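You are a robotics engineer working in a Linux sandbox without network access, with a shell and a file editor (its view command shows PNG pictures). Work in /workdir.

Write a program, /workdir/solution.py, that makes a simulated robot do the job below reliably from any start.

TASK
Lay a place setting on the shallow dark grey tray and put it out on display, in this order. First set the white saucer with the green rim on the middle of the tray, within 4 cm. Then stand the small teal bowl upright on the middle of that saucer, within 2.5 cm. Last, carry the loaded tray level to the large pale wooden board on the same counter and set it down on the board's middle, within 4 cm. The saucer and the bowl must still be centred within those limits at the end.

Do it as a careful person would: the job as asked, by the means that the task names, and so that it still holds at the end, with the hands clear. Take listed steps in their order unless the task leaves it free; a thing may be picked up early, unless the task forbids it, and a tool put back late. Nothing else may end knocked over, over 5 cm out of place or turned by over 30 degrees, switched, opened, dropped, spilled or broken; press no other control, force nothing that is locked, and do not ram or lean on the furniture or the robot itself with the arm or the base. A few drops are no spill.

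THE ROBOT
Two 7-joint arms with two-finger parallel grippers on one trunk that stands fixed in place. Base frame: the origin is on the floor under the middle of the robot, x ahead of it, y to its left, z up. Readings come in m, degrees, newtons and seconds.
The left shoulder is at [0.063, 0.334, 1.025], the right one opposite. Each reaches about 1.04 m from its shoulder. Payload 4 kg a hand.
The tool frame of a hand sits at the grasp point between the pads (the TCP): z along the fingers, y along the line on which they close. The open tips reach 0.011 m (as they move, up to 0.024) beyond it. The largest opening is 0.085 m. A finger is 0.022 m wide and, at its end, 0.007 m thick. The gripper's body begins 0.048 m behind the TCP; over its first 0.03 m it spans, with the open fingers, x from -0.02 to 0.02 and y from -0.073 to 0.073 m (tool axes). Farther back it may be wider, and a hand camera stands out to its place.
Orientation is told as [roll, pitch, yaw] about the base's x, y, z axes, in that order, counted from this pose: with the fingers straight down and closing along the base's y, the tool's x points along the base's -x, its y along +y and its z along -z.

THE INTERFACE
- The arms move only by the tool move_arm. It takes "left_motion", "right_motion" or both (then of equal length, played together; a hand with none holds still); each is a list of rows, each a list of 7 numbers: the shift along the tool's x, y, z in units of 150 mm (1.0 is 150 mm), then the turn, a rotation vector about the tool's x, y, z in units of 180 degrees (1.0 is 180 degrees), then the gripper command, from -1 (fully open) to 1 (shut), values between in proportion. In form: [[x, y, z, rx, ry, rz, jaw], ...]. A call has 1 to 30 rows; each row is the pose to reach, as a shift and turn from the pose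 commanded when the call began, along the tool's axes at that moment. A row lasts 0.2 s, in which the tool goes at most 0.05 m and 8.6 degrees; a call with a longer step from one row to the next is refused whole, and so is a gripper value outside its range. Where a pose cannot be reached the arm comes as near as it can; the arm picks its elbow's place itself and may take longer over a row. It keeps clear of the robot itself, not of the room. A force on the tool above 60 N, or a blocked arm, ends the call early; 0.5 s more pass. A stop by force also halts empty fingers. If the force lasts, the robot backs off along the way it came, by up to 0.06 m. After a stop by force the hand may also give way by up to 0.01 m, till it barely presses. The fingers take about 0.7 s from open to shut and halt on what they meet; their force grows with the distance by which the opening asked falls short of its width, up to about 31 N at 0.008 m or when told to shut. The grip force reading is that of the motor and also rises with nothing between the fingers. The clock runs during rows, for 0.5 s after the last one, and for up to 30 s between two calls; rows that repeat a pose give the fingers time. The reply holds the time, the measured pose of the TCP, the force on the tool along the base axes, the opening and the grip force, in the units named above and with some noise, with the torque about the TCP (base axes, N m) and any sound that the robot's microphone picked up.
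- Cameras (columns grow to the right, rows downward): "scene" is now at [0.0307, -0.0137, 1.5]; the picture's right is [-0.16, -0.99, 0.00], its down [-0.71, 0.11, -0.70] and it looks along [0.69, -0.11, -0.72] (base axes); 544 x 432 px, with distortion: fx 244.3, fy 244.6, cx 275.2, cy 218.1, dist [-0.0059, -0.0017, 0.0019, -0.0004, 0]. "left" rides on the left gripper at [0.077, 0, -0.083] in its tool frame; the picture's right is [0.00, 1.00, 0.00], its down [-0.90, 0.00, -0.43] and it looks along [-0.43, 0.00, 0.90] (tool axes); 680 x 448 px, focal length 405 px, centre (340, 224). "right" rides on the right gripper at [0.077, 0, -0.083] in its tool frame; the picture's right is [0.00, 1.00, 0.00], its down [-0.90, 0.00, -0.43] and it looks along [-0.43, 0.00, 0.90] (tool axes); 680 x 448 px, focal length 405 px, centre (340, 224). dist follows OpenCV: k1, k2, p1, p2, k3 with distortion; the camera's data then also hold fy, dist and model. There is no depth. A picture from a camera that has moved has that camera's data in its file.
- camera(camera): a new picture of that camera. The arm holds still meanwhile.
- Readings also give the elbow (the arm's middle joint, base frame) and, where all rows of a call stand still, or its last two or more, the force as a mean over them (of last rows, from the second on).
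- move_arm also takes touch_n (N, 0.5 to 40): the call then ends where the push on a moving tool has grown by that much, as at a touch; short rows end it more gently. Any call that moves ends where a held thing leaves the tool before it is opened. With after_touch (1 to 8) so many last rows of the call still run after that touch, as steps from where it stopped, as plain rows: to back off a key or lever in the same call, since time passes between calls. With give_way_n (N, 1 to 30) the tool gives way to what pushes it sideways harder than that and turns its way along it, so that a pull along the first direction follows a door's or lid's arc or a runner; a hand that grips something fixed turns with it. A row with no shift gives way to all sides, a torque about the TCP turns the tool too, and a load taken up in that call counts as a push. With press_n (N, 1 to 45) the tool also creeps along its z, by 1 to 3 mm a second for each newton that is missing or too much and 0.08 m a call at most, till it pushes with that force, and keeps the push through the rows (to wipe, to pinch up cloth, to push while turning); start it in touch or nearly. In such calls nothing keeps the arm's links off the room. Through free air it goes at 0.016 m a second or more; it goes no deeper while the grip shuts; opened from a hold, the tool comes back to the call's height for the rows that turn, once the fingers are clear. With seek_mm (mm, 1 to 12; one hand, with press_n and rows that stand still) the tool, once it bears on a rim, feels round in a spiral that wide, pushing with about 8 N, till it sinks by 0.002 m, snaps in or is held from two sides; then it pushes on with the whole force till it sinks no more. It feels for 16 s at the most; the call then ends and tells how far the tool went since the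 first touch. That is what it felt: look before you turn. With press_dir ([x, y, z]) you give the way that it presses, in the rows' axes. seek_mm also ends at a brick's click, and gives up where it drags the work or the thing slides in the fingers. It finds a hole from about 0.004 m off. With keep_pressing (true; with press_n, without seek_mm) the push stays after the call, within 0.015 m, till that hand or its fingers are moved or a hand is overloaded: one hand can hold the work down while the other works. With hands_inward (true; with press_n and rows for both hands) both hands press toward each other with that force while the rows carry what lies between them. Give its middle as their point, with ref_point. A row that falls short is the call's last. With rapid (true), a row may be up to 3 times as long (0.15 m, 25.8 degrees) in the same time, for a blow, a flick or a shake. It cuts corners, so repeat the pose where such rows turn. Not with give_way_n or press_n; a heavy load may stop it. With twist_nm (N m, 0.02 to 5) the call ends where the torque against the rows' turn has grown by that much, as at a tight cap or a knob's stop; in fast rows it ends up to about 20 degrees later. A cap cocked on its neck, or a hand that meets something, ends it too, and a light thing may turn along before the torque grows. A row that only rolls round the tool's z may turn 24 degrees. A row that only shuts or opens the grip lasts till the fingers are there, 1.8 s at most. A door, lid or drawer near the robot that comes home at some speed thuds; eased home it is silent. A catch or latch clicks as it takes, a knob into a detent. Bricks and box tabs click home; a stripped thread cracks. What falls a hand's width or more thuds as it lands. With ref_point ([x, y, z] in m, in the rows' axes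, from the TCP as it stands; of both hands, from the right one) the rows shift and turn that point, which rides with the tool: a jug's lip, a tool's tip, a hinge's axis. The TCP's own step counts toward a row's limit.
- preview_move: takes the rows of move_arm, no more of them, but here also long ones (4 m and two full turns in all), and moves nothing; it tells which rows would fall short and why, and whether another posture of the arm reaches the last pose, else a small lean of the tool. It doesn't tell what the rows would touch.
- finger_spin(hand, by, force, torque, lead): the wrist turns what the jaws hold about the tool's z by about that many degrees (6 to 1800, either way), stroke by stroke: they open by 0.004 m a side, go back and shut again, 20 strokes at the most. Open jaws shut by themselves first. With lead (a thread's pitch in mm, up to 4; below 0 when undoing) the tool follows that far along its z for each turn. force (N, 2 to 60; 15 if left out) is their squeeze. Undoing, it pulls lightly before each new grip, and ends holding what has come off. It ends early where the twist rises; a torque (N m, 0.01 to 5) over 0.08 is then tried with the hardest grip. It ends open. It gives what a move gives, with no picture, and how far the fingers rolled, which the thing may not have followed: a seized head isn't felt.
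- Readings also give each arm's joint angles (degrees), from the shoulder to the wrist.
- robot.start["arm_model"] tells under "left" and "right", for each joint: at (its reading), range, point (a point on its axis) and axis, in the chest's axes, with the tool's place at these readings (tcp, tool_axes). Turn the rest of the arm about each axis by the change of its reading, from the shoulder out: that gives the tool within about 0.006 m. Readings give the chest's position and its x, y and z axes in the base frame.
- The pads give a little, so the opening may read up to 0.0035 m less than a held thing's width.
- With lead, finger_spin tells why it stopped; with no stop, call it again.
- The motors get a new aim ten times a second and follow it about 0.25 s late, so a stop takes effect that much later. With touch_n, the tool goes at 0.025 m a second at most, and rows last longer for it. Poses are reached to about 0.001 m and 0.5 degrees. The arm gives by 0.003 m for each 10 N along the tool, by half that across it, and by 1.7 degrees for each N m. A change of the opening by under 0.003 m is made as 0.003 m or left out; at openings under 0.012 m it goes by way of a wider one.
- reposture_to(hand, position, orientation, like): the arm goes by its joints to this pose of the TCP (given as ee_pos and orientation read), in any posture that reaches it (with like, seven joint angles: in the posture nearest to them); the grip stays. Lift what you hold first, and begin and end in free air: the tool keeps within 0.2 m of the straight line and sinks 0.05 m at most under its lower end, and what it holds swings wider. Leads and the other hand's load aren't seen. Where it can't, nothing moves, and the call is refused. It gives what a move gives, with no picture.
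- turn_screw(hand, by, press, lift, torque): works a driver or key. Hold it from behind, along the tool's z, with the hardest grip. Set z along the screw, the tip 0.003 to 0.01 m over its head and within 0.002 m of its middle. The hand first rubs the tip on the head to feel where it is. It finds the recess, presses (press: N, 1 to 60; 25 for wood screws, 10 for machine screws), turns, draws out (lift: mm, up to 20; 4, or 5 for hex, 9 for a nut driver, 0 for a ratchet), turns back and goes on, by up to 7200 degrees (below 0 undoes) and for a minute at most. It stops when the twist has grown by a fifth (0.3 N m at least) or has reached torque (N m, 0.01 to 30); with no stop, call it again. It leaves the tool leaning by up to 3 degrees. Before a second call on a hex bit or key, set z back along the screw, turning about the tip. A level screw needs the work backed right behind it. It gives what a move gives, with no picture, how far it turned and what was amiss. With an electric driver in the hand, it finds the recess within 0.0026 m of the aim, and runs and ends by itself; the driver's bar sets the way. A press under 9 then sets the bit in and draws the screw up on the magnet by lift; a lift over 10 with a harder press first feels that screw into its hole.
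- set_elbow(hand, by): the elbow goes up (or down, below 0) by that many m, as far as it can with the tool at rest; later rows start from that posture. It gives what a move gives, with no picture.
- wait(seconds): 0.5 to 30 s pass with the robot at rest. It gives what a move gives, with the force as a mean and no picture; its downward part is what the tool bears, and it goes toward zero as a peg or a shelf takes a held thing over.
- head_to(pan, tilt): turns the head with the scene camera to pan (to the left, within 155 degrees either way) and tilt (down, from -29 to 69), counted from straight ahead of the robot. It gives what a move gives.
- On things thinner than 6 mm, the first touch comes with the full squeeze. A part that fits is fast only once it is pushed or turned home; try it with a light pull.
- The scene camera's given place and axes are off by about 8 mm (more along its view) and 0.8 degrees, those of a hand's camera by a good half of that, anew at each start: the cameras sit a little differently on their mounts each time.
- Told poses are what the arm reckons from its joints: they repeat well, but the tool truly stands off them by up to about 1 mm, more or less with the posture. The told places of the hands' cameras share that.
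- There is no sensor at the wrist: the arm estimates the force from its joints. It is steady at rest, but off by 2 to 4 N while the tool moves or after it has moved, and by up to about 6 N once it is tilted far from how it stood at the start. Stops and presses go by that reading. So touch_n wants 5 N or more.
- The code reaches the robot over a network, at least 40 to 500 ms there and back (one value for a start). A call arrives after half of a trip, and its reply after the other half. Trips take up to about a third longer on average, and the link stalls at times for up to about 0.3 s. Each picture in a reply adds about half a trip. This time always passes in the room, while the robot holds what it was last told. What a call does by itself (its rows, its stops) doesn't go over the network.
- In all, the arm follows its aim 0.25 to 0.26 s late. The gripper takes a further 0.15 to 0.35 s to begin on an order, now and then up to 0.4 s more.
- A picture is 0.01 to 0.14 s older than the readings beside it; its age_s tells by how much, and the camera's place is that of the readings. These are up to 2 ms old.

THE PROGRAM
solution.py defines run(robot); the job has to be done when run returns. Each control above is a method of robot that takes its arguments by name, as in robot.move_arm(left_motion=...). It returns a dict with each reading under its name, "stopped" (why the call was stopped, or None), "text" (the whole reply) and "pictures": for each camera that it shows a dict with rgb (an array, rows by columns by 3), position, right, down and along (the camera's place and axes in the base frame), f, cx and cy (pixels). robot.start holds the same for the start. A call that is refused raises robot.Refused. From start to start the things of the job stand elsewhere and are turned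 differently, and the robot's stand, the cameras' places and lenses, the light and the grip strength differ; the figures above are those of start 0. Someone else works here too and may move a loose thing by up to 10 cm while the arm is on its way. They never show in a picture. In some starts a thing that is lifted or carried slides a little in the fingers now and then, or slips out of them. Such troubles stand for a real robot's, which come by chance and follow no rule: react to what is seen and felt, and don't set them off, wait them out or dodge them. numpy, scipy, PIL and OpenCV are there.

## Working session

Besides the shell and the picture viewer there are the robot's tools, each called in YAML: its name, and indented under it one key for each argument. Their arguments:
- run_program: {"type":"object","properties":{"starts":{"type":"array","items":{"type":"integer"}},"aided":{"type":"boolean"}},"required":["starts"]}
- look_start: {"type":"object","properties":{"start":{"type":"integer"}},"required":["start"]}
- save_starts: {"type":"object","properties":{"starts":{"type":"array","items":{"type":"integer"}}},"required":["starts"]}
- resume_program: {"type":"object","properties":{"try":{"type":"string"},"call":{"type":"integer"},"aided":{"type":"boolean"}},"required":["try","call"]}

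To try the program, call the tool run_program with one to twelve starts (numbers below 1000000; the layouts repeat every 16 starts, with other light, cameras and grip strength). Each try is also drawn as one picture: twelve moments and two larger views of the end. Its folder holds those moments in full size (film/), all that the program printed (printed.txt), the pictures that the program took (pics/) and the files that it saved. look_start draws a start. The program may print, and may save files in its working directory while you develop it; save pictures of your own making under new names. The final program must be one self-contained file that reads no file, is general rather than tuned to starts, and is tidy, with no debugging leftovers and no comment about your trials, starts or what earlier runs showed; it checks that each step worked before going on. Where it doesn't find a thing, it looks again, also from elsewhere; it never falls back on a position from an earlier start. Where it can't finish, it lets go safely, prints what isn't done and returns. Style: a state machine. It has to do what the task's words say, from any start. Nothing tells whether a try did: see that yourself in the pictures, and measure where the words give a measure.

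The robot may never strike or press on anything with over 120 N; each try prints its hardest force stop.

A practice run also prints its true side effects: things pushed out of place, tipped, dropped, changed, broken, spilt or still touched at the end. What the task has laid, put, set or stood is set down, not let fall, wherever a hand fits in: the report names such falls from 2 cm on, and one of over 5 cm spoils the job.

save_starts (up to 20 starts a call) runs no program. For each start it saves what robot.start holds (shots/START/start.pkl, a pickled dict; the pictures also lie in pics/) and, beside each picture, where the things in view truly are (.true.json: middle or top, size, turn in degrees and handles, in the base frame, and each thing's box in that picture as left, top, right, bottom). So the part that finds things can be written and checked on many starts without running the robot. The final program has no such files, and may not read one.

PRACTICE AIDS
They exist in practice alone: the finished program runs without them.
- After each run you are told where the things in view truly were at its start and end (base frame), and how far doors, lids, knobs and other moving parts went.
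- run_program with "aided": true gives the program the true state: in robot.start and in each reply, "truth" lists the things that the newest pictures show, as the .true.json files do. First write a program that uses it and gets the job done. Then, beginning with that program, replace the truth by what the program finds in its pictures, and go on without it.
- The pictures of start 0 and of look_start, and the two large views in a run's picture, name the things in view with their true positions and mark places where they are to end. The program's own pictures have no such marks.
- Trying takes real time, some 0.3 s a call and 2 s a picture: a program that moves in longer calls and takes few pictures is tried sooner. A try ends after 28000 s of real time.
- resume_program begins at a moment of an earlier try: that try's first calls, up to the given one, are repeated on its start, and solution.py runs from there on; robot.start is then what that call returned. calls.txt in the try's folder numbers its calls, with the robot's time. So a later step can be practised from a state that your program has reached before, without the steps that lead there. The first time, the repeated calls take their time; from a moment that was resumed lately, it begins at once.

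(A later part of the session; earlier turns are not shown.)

View /workdir/pics/m1.png

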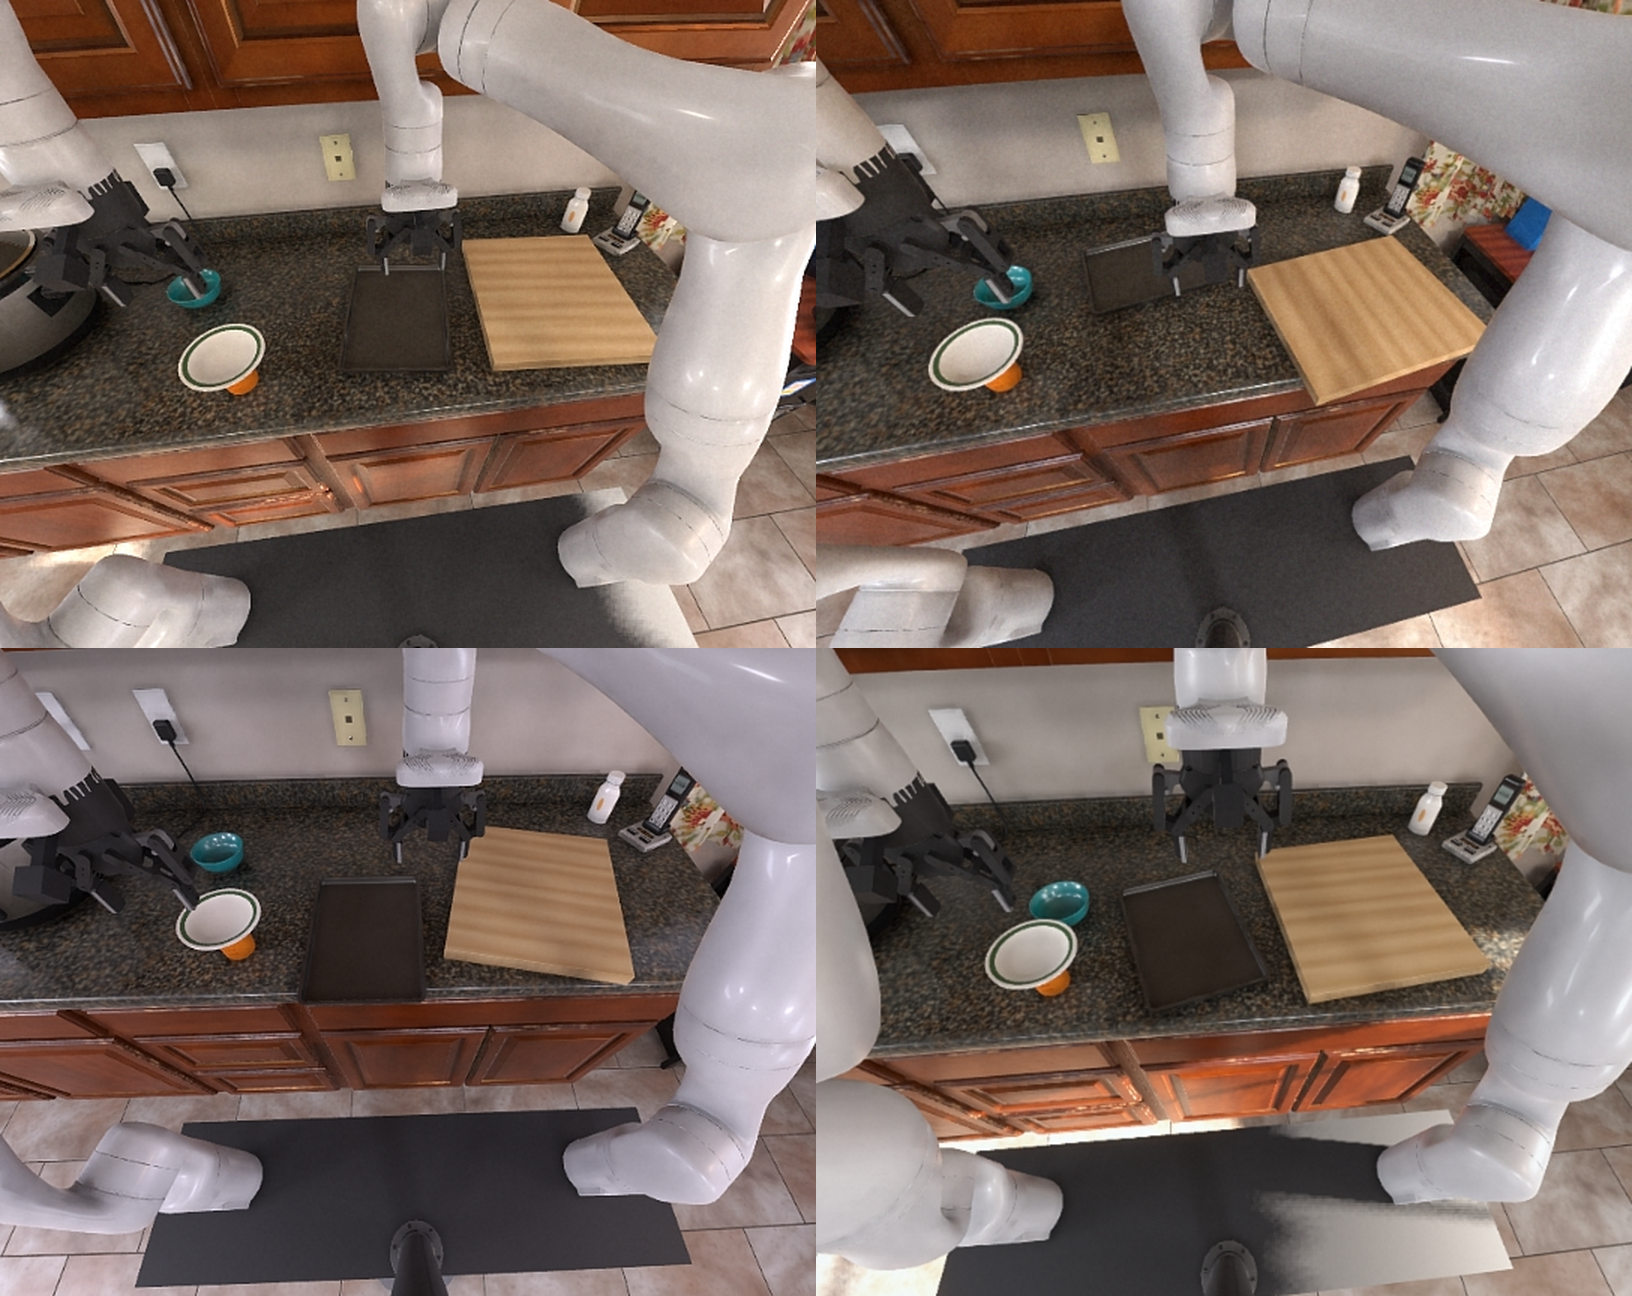

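View /workdir/pics/m2.png

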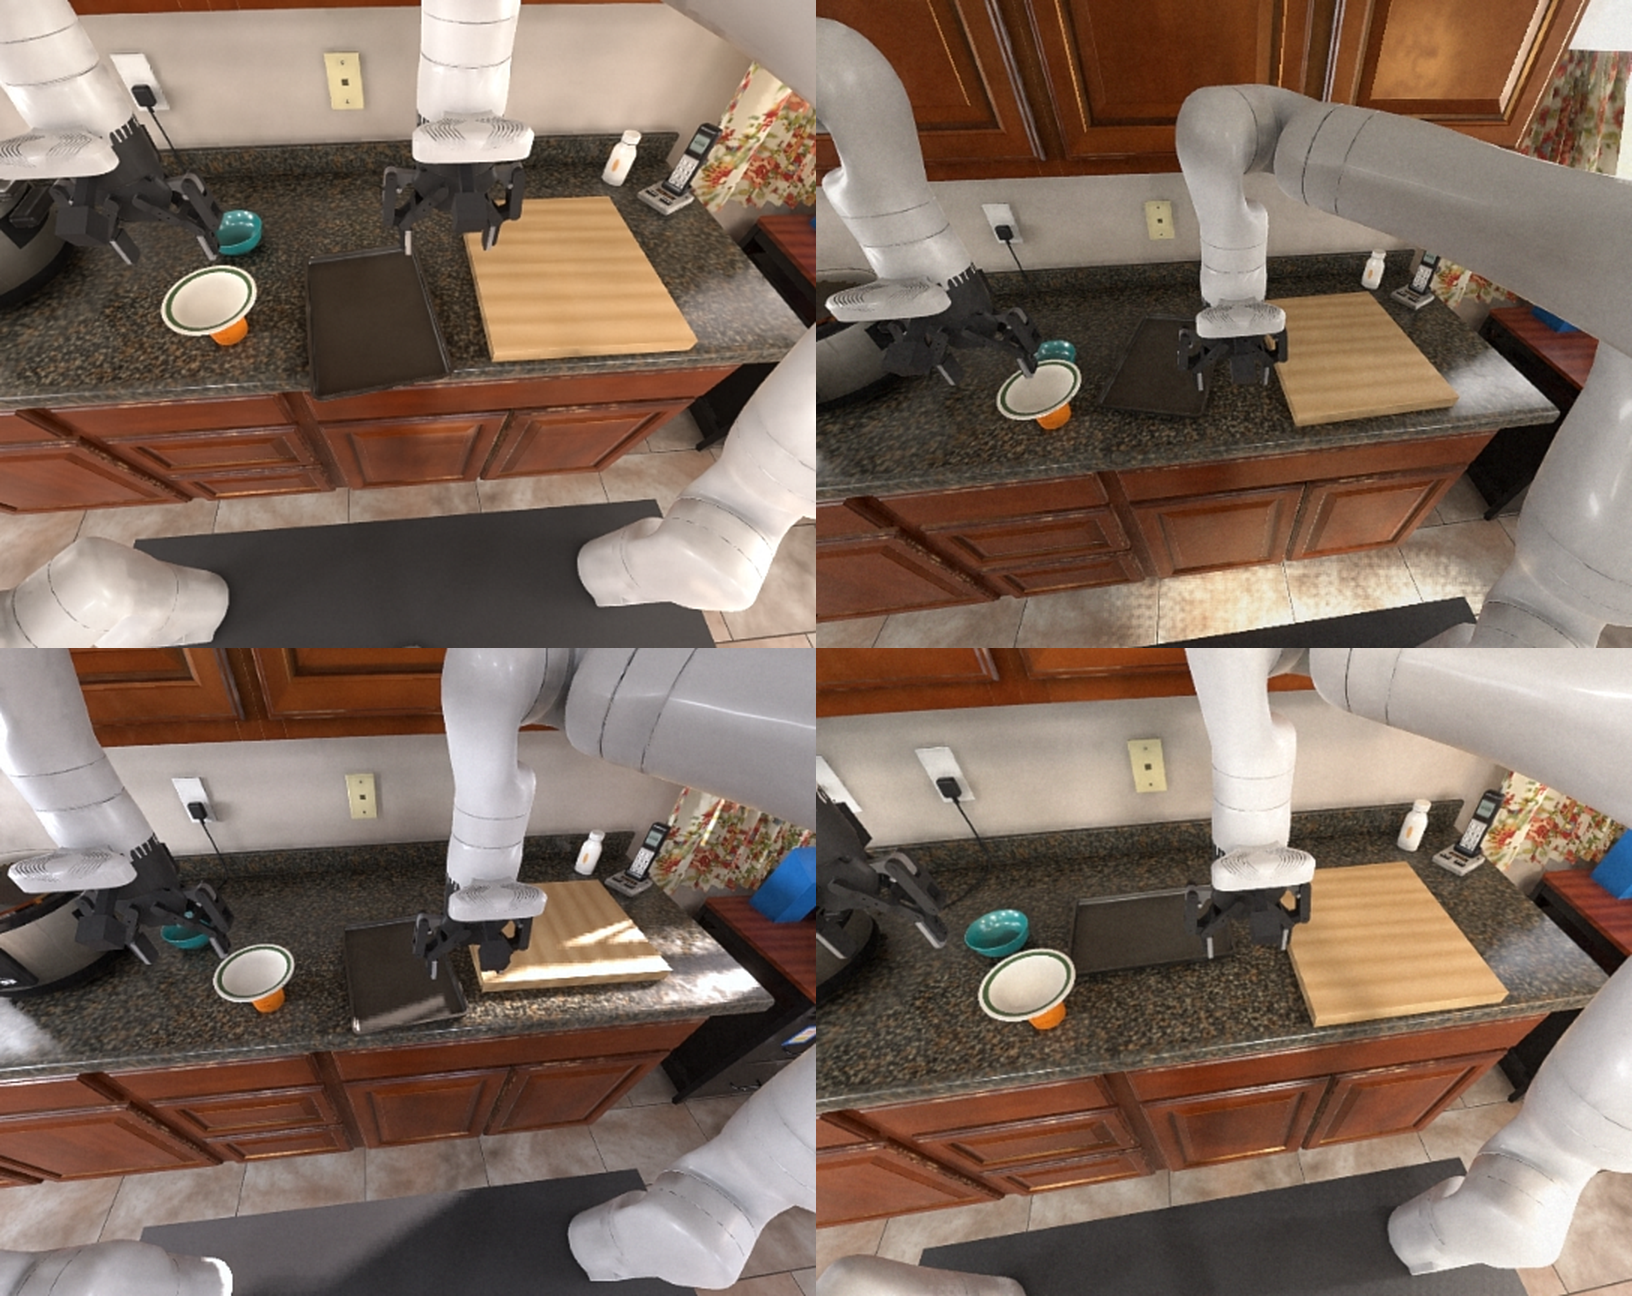

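View /workdir/pics/m3.png

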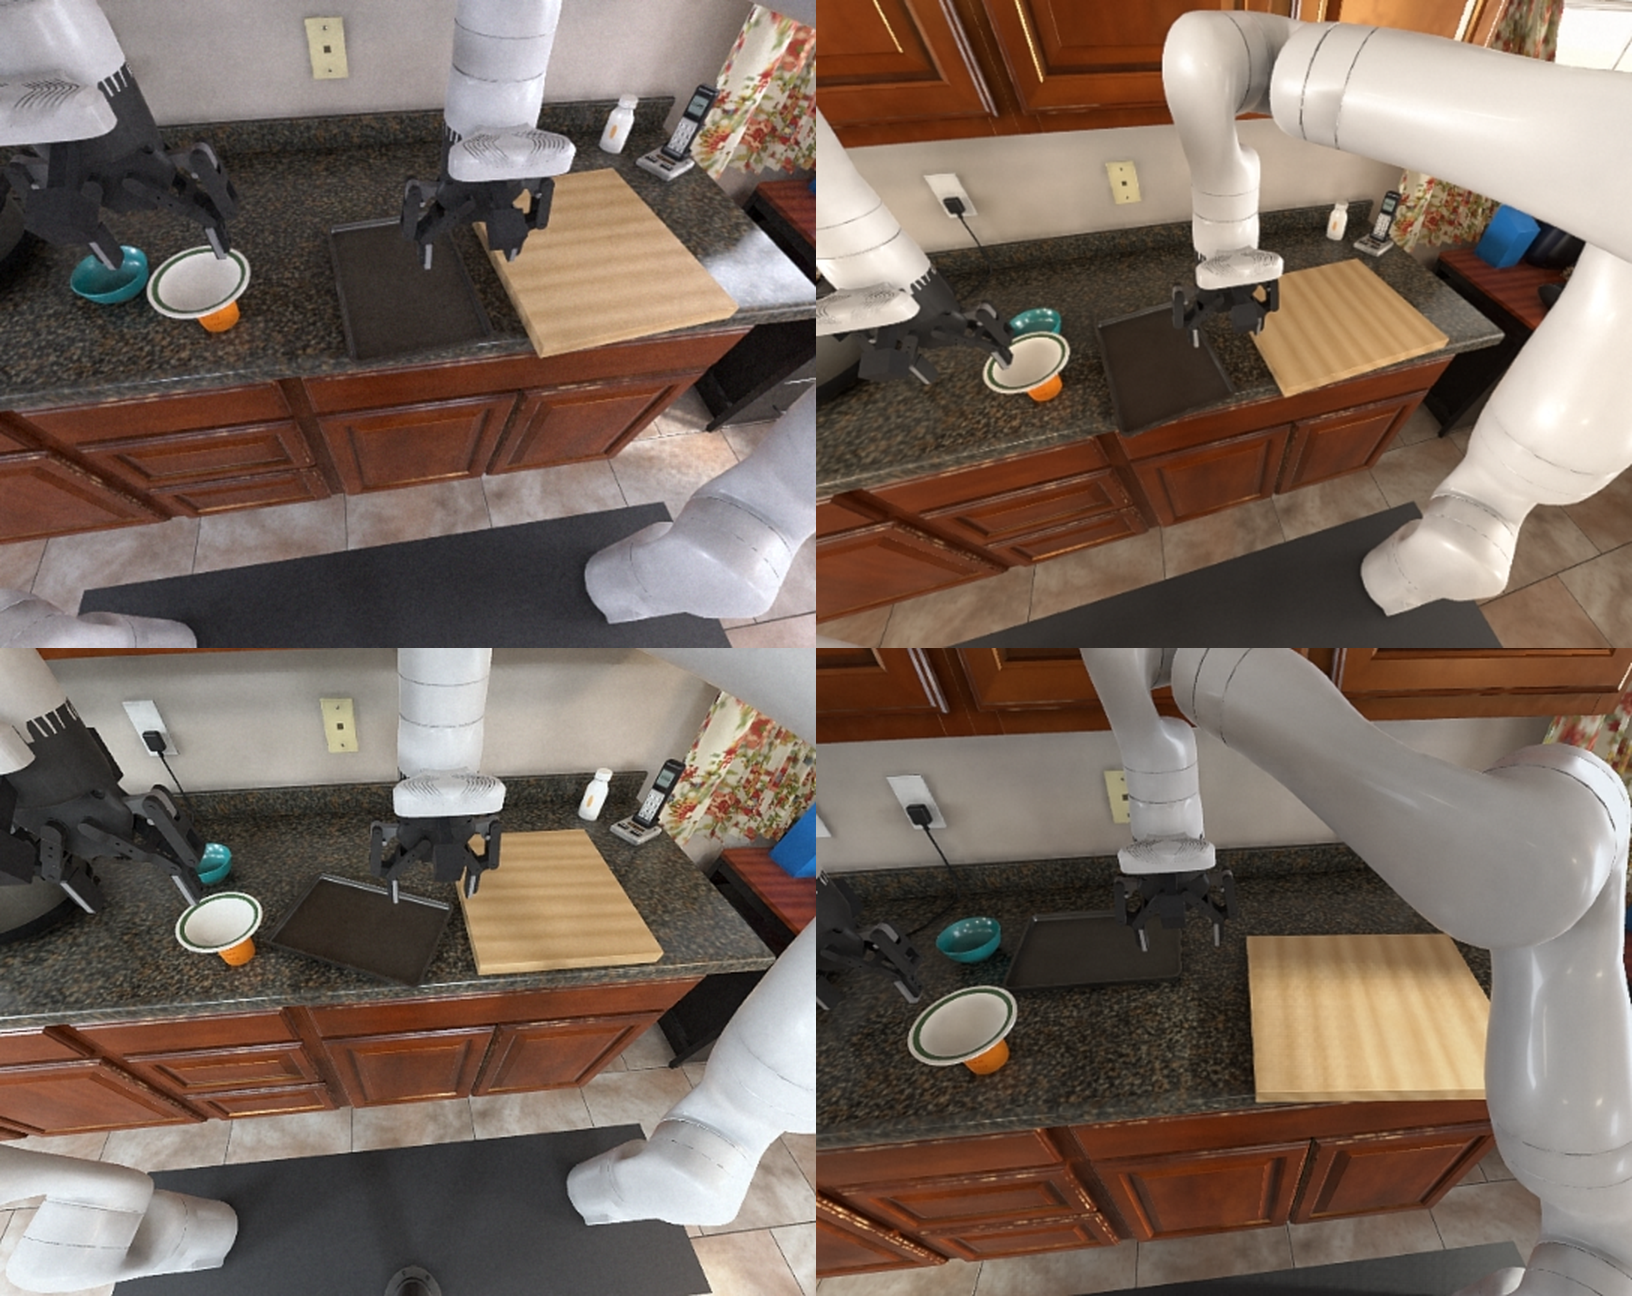

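```bash
mkdir -p /workdir/dev && cd /workdir/dev && cat > lib0.py <<'EOF'
import numpy as np, cv2, pickle, time
from scipy.spatial.transform import Rotation as Rot
R0 = np.diag([-1.0, 1.0, -1.0])
def rpy(r,p,y): return Rot.from_euler('xyz',[r,p,y],degrees=True).as_matrix() @ R0
def to_rpy(R): return Rot.from_matrix(R @ R0).as_euler('xyz',degrees=True)
def unit(v):
    v=np.asarray(v,float); return v/np.linalg.norm(v)
def frame(z,y):
    z=unit(z); y=np.asarray(y,float); y=unit(y-z*(y@z)); return np.column_stack([np.cross(y,z),y,z])
def rot(axis,deg): return Rot.from_rotvec(unit(axis)*np.radians(deg)).as_matrix()
CAM_P=np.array([0.077,0,-0.083]); CAM_R=np.array([[0,1,0],[-0.9025,0,-0.4307],[-0.4307,0,0.9025]]).T
def cam_pose(eye,target,right):
    a=unit(np.array(target)-eye); r=np.array(right,float); r=unit(r-a*(r@a)); C=np.column_stack([r,np.cross(a,r),a])
    R=C@CAM_R.T; return np.array(eye)-R@CAM_P, R
class Bot:
    def __init__(s,robot):
        s.r=robot; s.last=robot.start; s.jaw={'left':-1,'right':-1}; s.shots=[]
    def pose(s,h): return np.array(s.last[h+'_ee_pos']), rpy(*s.last[h+'_orientation'])
    def note(s,rep):
        s.last=rep; return rep
    def show(s,tag,h):
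        l=s.last
        print(tag,h,'t',l['t'],'p',l[h+'_ee_pos'],'o',l[h+'_orientation'],'F',l[h+'_ft_force'],'T',l[h+'_ft_torque'],'gap',l[h+'_finger_gap'],'gf',l[h+'_grasp_force'],'q',l[h+'_joint angles'],'stop',l['stopped'])
    def go(s,goals,step=0.04,turn=7.5,hold=0,**kw):
        st={h:s.pose(h) for h in goals}
        n=1
        for h,(p,R) in goals.items():
            n=max(n,int(np.ceil(np.linalg.norm(p-st[h][0])/step)),int(np.ceil(np.degrees(Rot.from_matrix(st[h][1].T@R).magnitude())/turn)))
        seq={h:[(st[h][0]+(p-st[h][0])*min(1,k/n), st[h][1]@Rot.from_rotvec(Rot.from_matrix(st[h][1].T@R).as_rotvec()*min(1,k/n)).as_matrix()) for k in range(1,n+1+hold)] for h,(p,R) in goals.items()}
        return s.play(seq,**kw)
    def play(s,seq,**kw):
        n=len(next(iter(seq.values())))
        for i in range(0,n,30):
            args={}
            for h,ps in seq.items():
                p0,Rr=s.pose(h)
                args[h+'_motion']=[[*map(float,Rr.T@(p-p0)/0.15),*map(float,Rot.from_matrix(Rr.T@R).as_rotvec()/np.pi),float(s.jaw[h])] for p,R in ps[i:i+30]]
            s.note(s.r.move_arm(**args,**kw))
            if s.last['stopped']: break
        return s.last
    def grip(s,gaps,n=5):
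        for h,g in gaps.items(): s.jaw[h]=float(np.clip(1-2*g/0.085,-1,1))
        return s.note(s.r.move_arm(**{h+'_motion':[[0,0,0,0,0,0,s.jaw[h]]]*n for h in gaps}))
    def rep(s,h,p,R,like=None):
        kw={} if like is None else {'like':list(map(float,like))}
        return s.note(s.r.reposture_to(hand=h,position=list(map(float,p)),orientation=list(map(float,to_rpy(R))),**kw))
    def snap(s,c):
        rep=s.r.camera(camera=c); return rep['pictures'][c]
def truth(rep):
    t=rep['truth']
    if isinstance(t,dict): t=t.get('things',t)
    return {x['name']:x for x in t}
EOF
cat > t1.py <<'EOF'
def run(robot):
    b=Bot(robot)
    print(robot.start.keys()); print(robot.start.get('truth'))
    r=b.go({'left':(np.array([0.36,0.40,1.25]),rpy(0,0,0)),'right':(np.array([0.36,-0.40,1.25]),rpy(0,0,0))})
    print(r['text']); print(r.keys(), r['pictures'].keys())
    r=robot.head_to(pan=0,tilt=35); print(r['text'], r['pictures'].keys())
    r=robot.camera(camera='scene'); print(r['text'], r.keys())
    r=robot.head_to(pan=0,tilt=10); b.note(r)
    b.snap('scene')
    # tray close-ups
    for eye,tg in [([0.48,-0.10,1.10],[0.62,-0.10,0.92]),([0.49,-0.20,1.03],[0.57,-0.20,0.92])]:
        p,R=cam_pose(np.array(eye),tg,[0,1,0]); print(p,to_rpy(R))
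        if p[2]<0.965: continue
        b.go({'right':(p,R)}); b.show('v','right'); b.snap('right')
    print(robot.preview_move(right_motion=[[0,0,0,0,0,0.3,-1],[-4,0,0,0,0,0.3,-1]]))
    b.go({'right':(np.array([0.36,-0.40,1.25]),rpy(0,0,0))})
    # saucer and bowl from above
    p,R=cam_pose(np.array([0.50,0.27,1.22]),[0.54,0.27,1.0],[0,1,0]); print(p,to_rpy(R))
    b.go({'left':(p,R)}); b.show('v','left'); b.snap('left')
    b.go({'left':(np.array([0.36,0.40,1.25]),rpy(0,0,0))})
    b.go({'left':(np.array([0.36,0.40,1.25]),rpy(0,0,90))}); b.show('v','left')
    b.go({'left':(np.array([0.36,0.30,1.2]),rpy(0,0,180))}); b.show('v','left')
EOF
cat lib0.py t1.py > ../solution.py
```

```text
(no output)
```

run_program:
  starts: [0]
  aided: true

```text
start 0: the program ran to its end; ended at 27 s after 14 calls; force stops 0; side effects: none; picture: runs/002_start0/film.png
truly, at the start (base frame, m): saucer middle [0.52, 0.25, 0.999], turned -90.0 degrees; cookie sheet middle [0.724, -0.108, 0.924], turned -98.0 degrees; dip bowl middle [0.594, 0.418, 0.94], turned 37.0 degrees; spare shelf board middle [0.564, -0.486, 0.929], turned 2.0 degrees; scoop cup middle [0.52, 0.25, 0.952], turned -90.0 degrees
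truly, at the end (base frame, m): saucer middle [0.52, 0.25, 0.999], turned -90.0 degrees; cookie sheet middle [0.724, -0.108, 0.924], turned -98.0 degrees; dip bowl middle [0.594, 0.418, 0.94], turned 37.0 degrees; spare shelf board middle [0.564, -0.486, 0.929], turned 2.0 degrees
truly, parts that move: end cabinet drawer slides from 0 (shut) to 410 (open) mm: 0 at the start, 0 to 0 on the way, 0 at the end; cutlery stack top drawer slides from 0 (shut) to 410 (open) mm: 0 at the start, 0 to 0 on the way, 0 at the end
5.6, 117.0, 163.2]
right_elbow: [0.0941, -0.4861, 1.4138]
chest position: [-0.0, 0.0001, 1.0247]
chest axes: [[1.0, 0.0, 0.0], [0.0, 1.0, 0.0], [0.0, 0.0, 1.0]]
head pan, tilt: [-0.1, 35.0] dict_keys([])
taken dict_keys(['stopped', 'text', 'taken', 'truth', 'pictures'])
[ 0.57298564 -0.1         1.03541066] [  0.         -12.36313816   0.        ]
v right t 12.2 p [0.5737, -0.1002, 1.035] o [0.1, -12.3, -0.2] F [-0.4, 1.3, 0.4] T [-0.19, -0.2, -0.07] gap 0.0852 gf 0.2 q [-4.3, 40.8, -63.7, 72.1, 46.0, 80.5, 124.4] stop None
[ 0.58085485 -0.2         0.96244626] [  0.         -10.51552381   0.        ]
{'stopped': None, 'text': 'right hand would fall short: row 2 (row 2: joint 4 at its end (1 is at the shoulder); short by 0.436 m and 0.0 degrees; no clear posture reaches the last pose from here)', 'right hand would fall short': 'row 2 (row 2: joint 4 at its end (1 is at the shoulder); short by 0.436 m and 0.0 degrees; no clear posture reaches the last pose from here)', 'truth': [{'name': 'saucer', 'centre': [0.52, 0.25, 0.999], 'size': [0.153, 0.153, 0.02], 'yaw': -90.0, 'tilt': 0, 'foot_top_z': [0.989, 1.01]}, {'name': 'cookie sheet', 'centre': [0.724, -0.108, 0.924], 'size': [0.23, 0.33, 0.02], 'yaw': -98.0, 'tilt': 0, 'foot_top_z': [0.914, 0.934]}, {'name':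 'dip bowl', 'centre': [0.594, 0.418, 0.94], 'size': [0.12, 0.114, 0.051], 'yaw': 37.0, 'tilt': 0, 'foot_top_z': [0.914, 0.965]}, {'name': 'spare shelf board', 'centre': [0.564, -0.486, 0.929], 'size': [0.36, 0.42, 0.03], 'yaw': 2.0, 'tilt': 0, 'foot_top_z': [0.914, 0.944]}, {'name': 'end cabinet drawer', 'centre': [0.616, -0.306, 0.757], 'handles': [[0.428, -0.306, 0.837]], 'moves': 'slides', 'axis': [-1.0, 0.0, 0.0], 'now': 0.0, 'shut_open': [0.0, 0.41]}, {'name': 'scoop cup', 'centre': [0.52, 0.25, 0.952], 'size': [0.072, 0.068, 0.075], 'yaw': -90.0, 'tilt': 0, 'foot_top_z': [0.914, 0.989]}], 'pictures': {}}
[0.5525325  0.27       1.11970818] [ 0.         15.20705957  0.        ]
v left t 18.4 p [0.5514, 0.27, 1.1193] o [-0.3, 15.1, 0.1] F [2.0, 0.0, -0.3] T [0.05, 0.18, -0.07] gap 0.0852 gf 0.1 q [175.2, -40.6, 155.3, 38.6, 12.7, 117.6, 167.8] stop None
v left t 24.1 p [0.3601, 0.4002, 1.2497] o [0.5, 0.1, 90.0] F [1.8, 0.1, 0.3] T [0.04, 0.23, 0.01] gap 0.0852 gf 0.0 q [93.7, -3.4, 104.1, 67.9, 3.5, 111.7, 101.8] stop None
v left t 27.3 p [0.361, 0.2999, 1.2001] o [0.0, 0.2, -179.7] F [2.3, 0.6, 2.1] T [-0.08, 0.36, 0.01] gap 0.0852 gf 0.0 q [81.7, 24.2, 117.7, 80.6, -22.9, 109.5, 29.9] stop None
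```

```bash
cd /workdir; ls runs/002_start0 runs/002_start0/*/; cat runs/002_start0/calls.txt | cut -c1-200; cut -c1-400 runs/002_start0/printed.txt | head -60
```

```text
runs/002_start0:
calls.txt
film
film.png
pics
printed.txt
solution.py

runs/002_start0/film/:
00_0s.png
01_6s.png
02_6s.png
03_7s.png
04_9s.png
05_9s.png
06_15s.png
07_15s.png
08_21s.png
09_27s.png
10_27s.png
11_27s.png

runs/002_start0/pics/:
000_left.json
000_left.png
000_right.json
000_right.png
000_scene.json
000_scene.png
004_scene.json
004_scene.png
006_scene.json
006_scene.png
008_right.json
008_right.png
013_left.json
013_left.png
1 6.1 s move_arm
2 7.3 s head_to
3 7.5 s camera
4 8.9 s head_to
5 9.0 s camera
6 12.2 s move_arm
7 12.3 s camera
8 12.4 s preview_move
9 15.4 s move_arm
10 18.4 s move_arm
11 18.5 s camera
12 20.9 s move_arm
13 24.1 s move_arm
14 27.3 s move_arm
dict_keys(['stopped', 'text', 't', 'left_ee_pos', 'left_orientation', 'left_ft_force', 'left_ft_torque', 'left_finger_gap', 'left_grasp_force', 'left_joint angles', 'left_elbow', 'right_ee_pos', 'right_orientation', 'right_ft_force', 'right_ft_torque', 'right_finger_gap', 'right_grasp_force', 'right_joint angles', 'right_elbow', 'chest position', 'chest axes', 'head pan, tilt', 'truth', 'pictures'
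[{'name': 'saucer', 'centre': [0.52, 0.25, 0.999], 'size': [0.153, 0.153, 0.02], 'yaw': -90.0, 'tilt': 0, 'foot_top_z': [0.989, 1.01]}, {'name': 'cookie sheet', 'centre': [0.724, -0.108, 0.924], 'size': [0.23, 0.33, 0.02], 'yaw': -98.0, 'tilt': 0, 'foot_top_z': [0.914, 0.934]}, {'name': 'dip bowl', 'centre': [0.594, 0.418, 0.94], 'size': [0.12, 0.114, 0.051], 'yaw': 37.0, 'tilt': 0, 'foot_top_z': 
t: 6.1
left_ee_pos: [0.3604, 0.4005, 1.2494]
left_orientation: [0.0, -0.1, 0.0]
left_ft_force: [1.8, -0.4, 0.6]
left_ft_torque: [0.09, 0.26, 0.01]
left_finger_gap: 0.0852
left_grasp_force: 0.1
left_joint angles: [91.4, -14.8, 80.6, 68.4, 15.9, 113.2, 175.2]
left_elbow: [0.0729, 0.4312, 1.433]
right_ee_pos: [0.3598, -0.4002, 1.2501]
right_orientation: [0.1, -0.1, -0.1]
right_ft_force: [0.2, 1.7, 0.8]
right_ft_torque: [-0.27, -0.03, -0.06]
right_finger_gap: 0.0852
right_grasp_force: 0.0
right_joint angles: [-73.0, 23.2, -101.1, 65.1, 25.6, 117.0, 163.2]
right_elbow: [0.0939, -0.487, 1.4141]
left joints allow a turn about the tool's z of: [10.0, -360.0]
right joints allow a turn about the tool's z of: [360.0, -10.0]
chest position: [-0.0, 0.0001, 1.0247]
chest axes: [[1.0, 0.0, 0.0], [0.0, 1.0, 0.0], [0.0, 0.0, 1.0]]
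head pan, tilt: [-9.0, 45.9]
dict_keys(['stopped', 'text', 't', 'left_ee_pos', 'left_orientation', 'left_ft_force', 'left_ft_torque', 'left_finger_gap', 'left_grasp_force', 'left_joint angles', 'left_elbow', 'right_ee_pos', 'right_orientation', 'right_ft_force', 'right_ft_torque', 'right_finger_gap', 'right_grasp_force', 'right_joint angles', 'right_elbow', "left joints allow a turn about the tool's z of", "right joints allow
t: 7.3
left_ee_pos: [0.3602, 0.4001, 1.2495]
left_orientation: [0.1, -0.1, 0.0]
left_ft_force: [1.7, -0.2, 0.6]
left_ft_torque: [0.07, 0.25, 0.0]
left_finger_gap: 0.0852
left_grasp_force: 0.0
left_joint angles: [91.3, -14.6, 80.4, 68.4, 15.8, 113.1, 175.2]
left_elbow: [0.073, 0.4301, 1.433]
right_ee_pos: [0.3596, -0.3998, 1.2503]
right_orientation: [0.0, 0.0, 0.0]
right_ft_force: [0.3, 1.7, 0.9]
right_ft_torque: [-0.26, 0.01, -0.05]
right_finger_gap: 0.0852
right_grasp_force: 0.1
right_joint angles: [-72.9, 23.1, -101.0, 65.2, 25.6, 117.0, 163.2]
right_elbow: [0.0941, -0.4861, 1.4138]
chest position: [-0.0, 0.0001, 1.0247]
chest axes: [[1.0, 0.0, 0.0], [0.0, 1.0, 0.0], [0.0, 0.0, 1.0]]
head pan, tilt: [-0.1, 35.0] dict_keys([])
taken dict_keys(['stopped', 'text', 'taken', 'truth', 'pictures'])
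[ 0.57298564 -0.1         1.03541066] [  0.         -12.36313816   0.        ]
v right t 12.2 p [0.5737, -0.1002, 1.035] o [0.1, -12.3, -0.2] F [-0.4, 1.3, 0.4] T [-0.19, -0.2, -0.07] gap 0.0852 gf 0.2 q [-4.3, 40.8, -63.7, 72.1, 46.0, 80.5, 124.4] stop None
[ 0.58085485 -0.2         0.96244626] [  0.         -10.51552381   0.        ]
{'stopped': None, 'text': 'right hand would fall short: row 2 (row 2: joint 4 at its end (1 is at the shoulder); short by 0.436 m and 0.0 degrees; no clear posture reaches the last pose from here)', 'right hand would fall short': 'row 2 (row 2: joint 4 at its end (1 is at the shoulder); short by 0.436 m and 0.0 degrees; no clear posture reaches the last pose from here)', 'truth': [{'name': 'saucer
[0.5525325  0.27       1.11970818] [ 0.         15.20705957  0.        ]
v left t 18.4 p [0.5514, 0.27, 1.1193] o [-0.3, 15.1, 0.1] F [2.0, 0.0, -0.3] T [0.05, 0.18, -0.07] gap 0.0852 gf 0.1 q [175.2, -40.6, 155.3, 38.6, 12.7, 117.6, 167.8] stop None
v left t 24.1 p [0.3601, 0.4002, 1.2497] o [0.5, 0.1, 90.0] F [1.8, 0.1, 0.3] T [0.04, 0.23, 0.01] gap 0.0852 gf 0.0 q [93.7, -3.4, 104.1, 67.9, 3.5, 111.7, 101.8] stop None
v left t 27.3 p [0.361, 0.2999, 1.2001] o [0.0, 0.2, -179.7] F [2.3, 0.6, 2.1] T [-0.08, 0.36, 0.01] gap 0.0852 gf 0.0 q [81.7, 24.2, 117.7, 80.6, -22.9, 109.5, 29.9] stop None
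```

View /workdir/runs/002_start0/film.png

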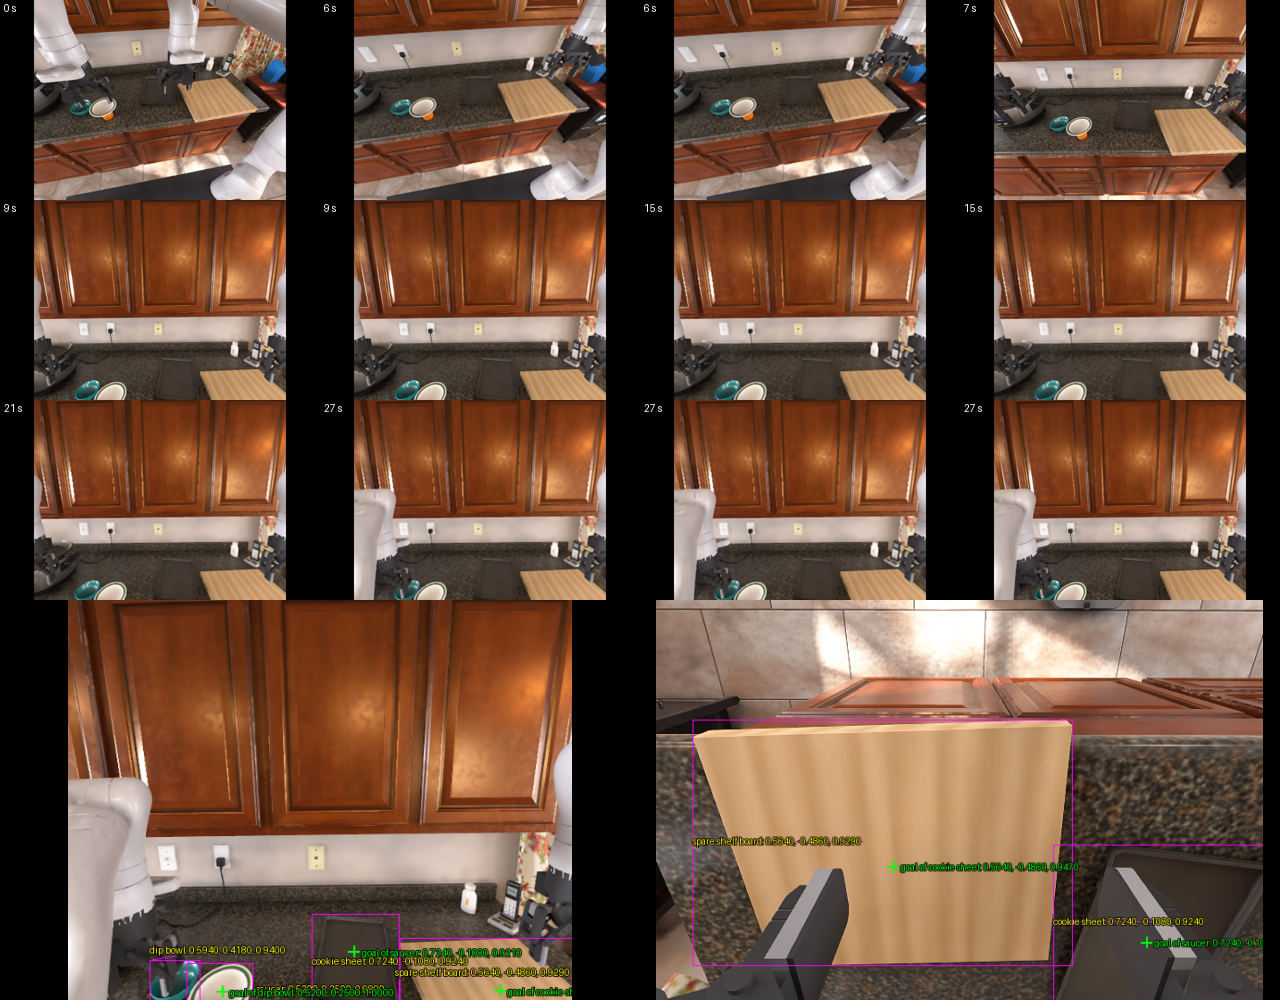

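View /workdir/runs/002_start0/pics/008_right.png

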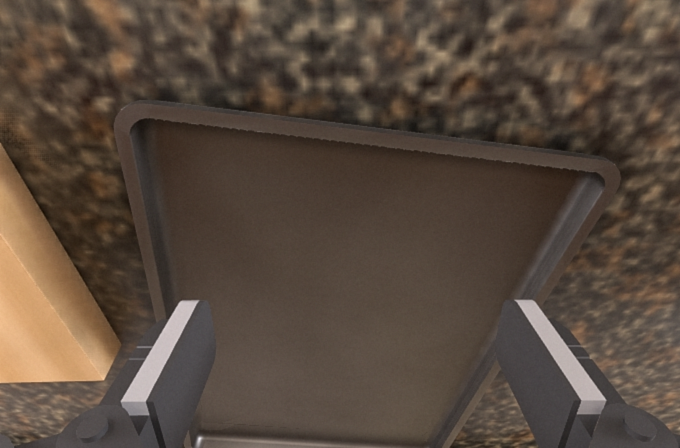

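View /workdir/runs/002_start0/pics/013_left.png

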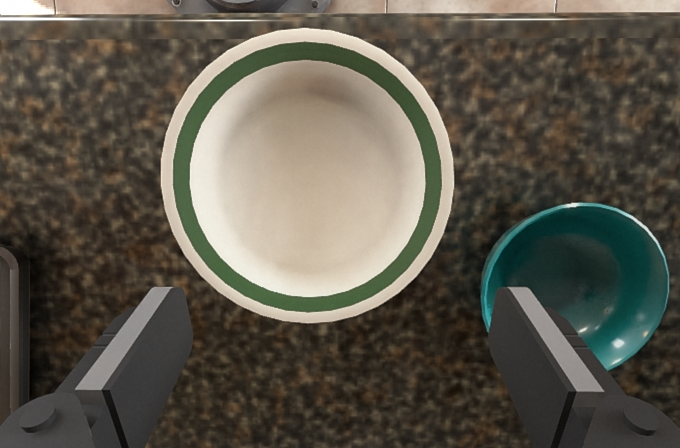

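View /workdir/runs/002_start0/pics/004_scene.png

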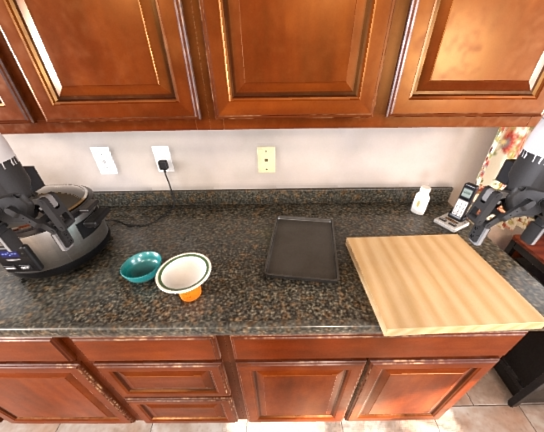

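```bash
cd /workdir/dev && cat > geo.py <<'EOF'
import json,numpy as np,cv2
def load(path):
    c=json.load(open(path+'.json')); c={k:(np.array(v) if isinstance(v,list) else v) for k,v in c.items()}
    c['rgb']=cv2.imread(path+'.png')[:,:,::-1].copy(); return c
def ray(c,u,v):
    K=np.array([[c['f'],0,c['cx']],[0,c.get('fy',c['f']),c['cy']],[0,0,1]])
    x,y=cv2.undistortPoints(np.array([[[u,v]]],float),K,np.array(c.get('dist',np.zeros(5)),float)).ravel()
    return c['along']+x*c['right']+y*c['down']
def at(c,u,v,z,ax=2):
    r=ray(c,u,v); return c['position']+r*(z-c['position'][ax])/r[ax]
EOF
python3 -c "
from geo import *
c=load('../runs/002_start0/pics/004_scene'); print(c['position'],c['along'])
print('backsplash base',at(c,272,205,0.914),'front',at(c,272,328,0.914))
for x in (0.68,0.70,0.72,0.74): print('cab bottom',at(c,272,130,x,0))
for z in (1.32,1.35,1.372): print('cab bottom',at(c,272,130,z))
print('cooker',at(c,108,240,0.93),at(c,85,265,0.914),at(c,40,275,0.914),at(c,105,212,1.08))
print('bottle',at(c,418,213,0.914),'phone',at(c,450,229,0.914),at(c,434,222,0.914))
"
python3 - <<'EOF'
from PIL import Image
W=Image.new('RGB',(1088,432))
for i,s in enumerate((5,9)):
    W.paste(Image.open(f'/workdir/shots/{s}/pics/000_scene.png'),(544*i,0))
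W.save('/workdir/pics/a.png')
EOF
cat > kin.py <<'EOF'
import numpy as np,pickle
from scipy.spatial.transform import Rotation as Rot
from scipy.optimize import least_squares
st=pickle.load(open('/workdir/shots/0/start.pkl','rb'))
def axrot(a,t):
    K=np.array([[0,-a[2],a[1]],[a[2],0,-a[0]],[-a[1],a[0],0]]); return np.eye(3)+np.sin(t)*K+(1-np.cos(t))*K@K
class Arm:
    def __init__(s,h):
        m=st['arm_model'][h]; o=np.array(st['chest position'])
        s.at=np.array(m['at']); s.rng=np.array(m['range']); s.pt=np.array(m['point'])+o; s.ax=np.array(m['axis']); s.ax/=np.linalg.norm(s.ax,axis=1)[:,None]
        s.tcp=np.array(m['tcp'])+o; s.R=np.array(m['tool_axes']).T
    def fk(s,q):
        R=np.eye(3); t=np.zeros(3); P=[];A=[]
        for i in range(7):
            P.append(R@s.pt[i]+t); A.append(R@s.ax[i])
            Ri=axrot(s.ax[i],np.radians(q[i]-s.at[i])); t=t+R@(s.pt[i]-Ri@s.pt[i]); R=R@Ri
        return R@s.tcp+t,R@s.R,np.array(P),np.array(A)
    def ik(s,p,R,q0):
        def f(q):
            a,b,_,_=s.fk(q); return np.r_[(a-p)*10,Rot.from_matrix(b@R.T).as_rotvec(),1e-5*(q-q0)]
        r=least_squares(f,np.clip(q0,s.rng[:,0]+3,s.rng[:,1]-3),bounds=(s.rng[:,0]+2,s.rng[:,1]-2))
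        return r.x,np.linalg.norm(r.fun[:6])
EOF
python3 -c "
from kin import *
a=Arm('left'); print(a.fk([81.7, 24.2, 117.7, 80.6, -22.9, 109.5, 29.9])[:3]); print(a.fk([0]*7))
"
```

```text
[ 4.0600e-02 -1.0000e-04  1.5177e+00] [ 0.8192 -0.001  -0.5736]
backsplash base [1.00926219 0.01364756 0.914     ] front [0.40097166 0.0078063  0.914     ]
cab bottom [0.68       0.00726441 1.34470806]
cab bottom [0.7        0.00749476 1.33929699]
cab bottom [0.72       0.00772512 1.33388592]
cab bottom [0.74       0.00795547 1.32847484]
cab bottom [0.77132409 0.00831625 1.32      ]
cab bottom [0.66044031 0.00703913 1.35      ]
cab bottom [0.57912554 0.00610257 1.372     ]
cooker [0.7398608  0.62260373 0.93      ] [0.62804924 0.64472215 0.914     ] [0.58382241 0.76441884 0.914     ] [0.70221588 0.55257897 1.08      ]
bottle [ 0.94285324 -0.63787326  0.914     ] phone [ 0.82637233 -0.71283263  0.914     ] [ 0.87470726 -0.6731104   0.914     ]
(array([0.36129519, 0.29995248, 1.20026649]), array([[ 0.99998074,  0.00414646,  0.00472297],
       [ 0.00415515, -0.99999244, -0.00153577],
       [ 0.00471515,  0.00155487, -0.99998991]]), array([[0.06      , 0.3301    , 0.8963    ],
       [0.06534752, 0.33090873, 1.0247    ],
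       [0.08408228, 0.24650166, 1.21654837],
       [0.10023934, 0.15642844, 1.40617435],
       [0.27350332, 0.25059319, 1.47405074],
       [0.3597745 , 0.30061244, 1.50976249],
       [0.36062505, 0.30018657, 1.34226507]]))
(array([0.06002307, 0.32872566, 2.06937199]), array([[-1.00000049e+00,  6.94964074e-05, -2.16511150e-05],
       [-6.80964688e-05, -1.00000224e+00,  8.40664359e-06],
       [-2.02505077e-05,  8.89814714e-06,  1.00000224e+00]]), array([[0.06      , 0.3301    , 0.8963    ],
       [0.05997169, 0.33550825, 1.0247    ],
       [0.05997837, 0.34185552, 1.23503557],
       [0.05995915, 0.33543382, 1.44548987],
       [0.06002203, 0.32910512, 1.65394743],
       [0.05999593, 0.32891475, 1.75987161],
       [0.06002555, 0.32874047, 1.92737164]]), array([[ 0.00000000e+00,  0.00000000e+00, -1.00000000e+00],
       [-7.62128521e-05,  9.99999997e-01,  0.00000000e+00],
       [-2.06639981e-05,  2.19174558e-05,  1.00000000e+00],
       [ 4.70141305e-06,  1.00000000e+00,  1.27512317e-05],
       [ 5.55899263e-05,  1.91676744e-05,  9.99999998e-01],
       [-1.87146080e-05,  9.99999999e-01, -2.80762967e-05],
       [-2.16510664e-05,  8.40662471e-06,  1.00000000e+00]]))
```

```bash
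cd /workdir/dev && cat > t2.py <<'EOF'
def run(robot):
    b=Bot(robot)
    b.go({'left':(np.array([0.36,0.50,1.25]),rpy(0,0,60)),'right':(np.array([0.36,-0.2,1.25]),rpy(0,0,-60))})
    b.note(robot.head_to(pan=0,tilt=45))
    S=np.array([0.52,0.25,1.0])
    d=np.array([np.cos(0.6),np.sin(0.6),0])
    p,R=cam_pose(S-0.27*d+[0,0,0.1],S+[0,0,0.1],[0,0,-1]); print(p,R[:,2],to_rpy(R))
    p2,R2=cam_pose(S-0.27*d+[0,0,0.1],S+[0,0,0.1],[0,0,1]); print(p2,R2[:,2],to_rpy(R2))
    if R2[1,2]>R[1,2]: p,R=p2,R2
    b.rep('right',p,R); b.show('v','right'); b.snap('right')
    b.go({'right':(p-[0,0,0.095],R)}); b.show('v','right'); b.snap('right'); b.snap('scene')
    b.go({'right':(p+[0,0,0.2],R)}); b.show('v','right'); b.snap('right')
    b.go({'right':(p+[0,0,0.33],R)}); b.show('v','right'); b.snap('right')
    b.go({'right':(p+[0.2,-0.1,0.2],R)}); b.show('v','right'); b.snap('right')
EOF
cat lib0.py t2.py > ../solution.py
```

```text
(no output)
```

run_program:
  starts: [0]
  aided: true

```text
start 0: the program ran to its end; ended at 22 s after 13 calls; force stops 0; side effects: none; picture: runs/003_start0/film.png
truly, at the start (base frame, m): saucer middle [0.52, 0.25, 0.999], turned -90.0 degrees; cookie sheet middle [0.724, -0.108, 0.924], turned -98.0 degrees; dip bowl middle [0.594, 0.418, 0.94], turned 37.0 degrees; spare shelf board middle [0.564, -0.486, 0.929], turned 2.0 degrees; scoop cup middle [0.52, 0.25, 0.952], turned -90.0 degrees
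truly, at the end (base frame, m): saucer middle [0.52, 0.25, 0.999], turned -90.0 degrees; cookie sheet middle [0.724, -0.108, 0.924], turned -98.0 degrees; dip bowl middle [0.594, 0.418, 0.94], turned 37.0 degrees; spare shelf board middle [0.564, -0.486, 0.929], turned 2.0 degrees; slow cooker off button middle [0.555, 0.734, 0.998], slid to -0.0 (shut 0.0, open 0.002); slow cooker mode button middle [0.553, 0.778, 0.998], slid to -0.0 (shut 0.0, open 0.002); scoop cup middle [0.52, 0.25, 0.952], turned -90.0 degrees; glass cupboard left door middle [0.734, -0.063, 1.708], turned to 0.0 degrees (shut 0.0, open 105.0)
truly, parts that move: cutlery stack top drawer slides from 0 (shut) to 410 (open) mm: 0 at the start, 0 to 0 on the way, 0 at the end; slow cooker off button slides from 0 (shut) to 2 (open) mm: -0 at the start, -0 to -0 on the way, -0 at the end; slow cooker mode button slides from 0 (shut) to 2 (open) mm: -0 at the start, -0 to -0 on the way, -0 at the end; glass cupboard left door turns from 0 (shut) to 105 (open) degrees: 0 at the start, 0 to 0 on the way, 0 at the end
[0.36730104 0.18641869 1.1       ] [0.98805691 0.15411778 0.        ] [-90.           0.          98.86538074]
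[0.40540808 0.13071778 1.1       ] [0.50167388 0.86506188 0.        ] [ 90.           0.         -30.11072703]
v right t 13.8 p [0.4054, 0.1308, 1.0999] o [89.8, 0.1, -30.1] F [-0.3, 2.5, -1.1] T [-0.02, 0.0, -0.42] gap 0.0852 gf 0.1 q [16.1, 32.4, -38.8, 137.0, 9.6, -70.1, 106.5] stop None
v right t 15.2 p [0.4052, 0.1307, 1.0048] o [90.4, -0.1, -30.1] F [-0.5, 2.6, -0.6] T [-0.04, -0.12, -0.35] gap 0.0852 gf 0.0 q [21.6, 52.7, -32.2, 138.9, 15.9, -89.6, 116.0] stop None
v right t 17.8 p [0.4067, 0.132, 1.3009] o [89.9, -0.2, -30.3] F [0.2, 2.4, -0.8] T [-0.08, -0.19, -0.37] gap 0.0852 gf 0.1 q [-3.3, 0.4, -48.1, 117.0, 30.3, -30.6, 63.8] stop None
v right t 19.6 p [0.406, 0.1305, 1.4298] o [89.7, 0.3, -30.2] F [-1.5, 2.2, -1.4] T [-0.04, -0.2, -0.7] gap 0.0852 gf 0.1 q [17.0, -5.8, -24.5, 97.3, 82.6, -18.6, 5.0] stop None
v right t 21.9 p [0.6062, 0.0322, 1.3011] o [90.4, 0.1, -29.8] F [-1.1, 1.5, -1.0] T [0.03, -0.02, -0.46] gap 0.0852 gf 0.0 q [4.0, 16.8, -12.1, 97.9, 69.7, -48.5, 33.6] stop None
```

```bash
cd /workdir; ls runs/003_start0/pics/*.png; cat > dev/mont.py <<'EOF'
import sys
from PIL import Image
out=sys.argv[1]; cols=int(sys.argv[2]); sc=float(sys.argv[3]); fs=sys.argv[4:]
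ims=[Image.open(f).convert('RGB') for f in fs]
w=int(max(i.width for i in ims)*sc); h=int(max(i.height for i in ims)*sc)
W=Image.new('RGB',(w*cols,h*((len(ims)+cols-1)//cols)))
for k,i in enumerate(ims): W.paste(i.resize((int(i.width*sc),int(i.height*sc)),Image.LANCZOS),((k%cols)*w,(k//cols)*h))
W.save(out)
EOF
python3 dev/mont.py pics/a.png 2 1 $(ls runs/003_start0/pics/*.png | grep -v 000_)
```

```text
runs/003_start0/pics/000_left.png
runs/003_start0/pics/000_right.png
runs/003_start0/pics/000_scene.png
runs/003_start0/pics/005_right.png
runs/003_start0/pics/007_right.png
runs/003_start0/pics/008_scene.png
runs/003_start0/pics/010_right.png
runs/003_start0/pics/012_right.png
runs/003_start0/pics/015_right.png
```

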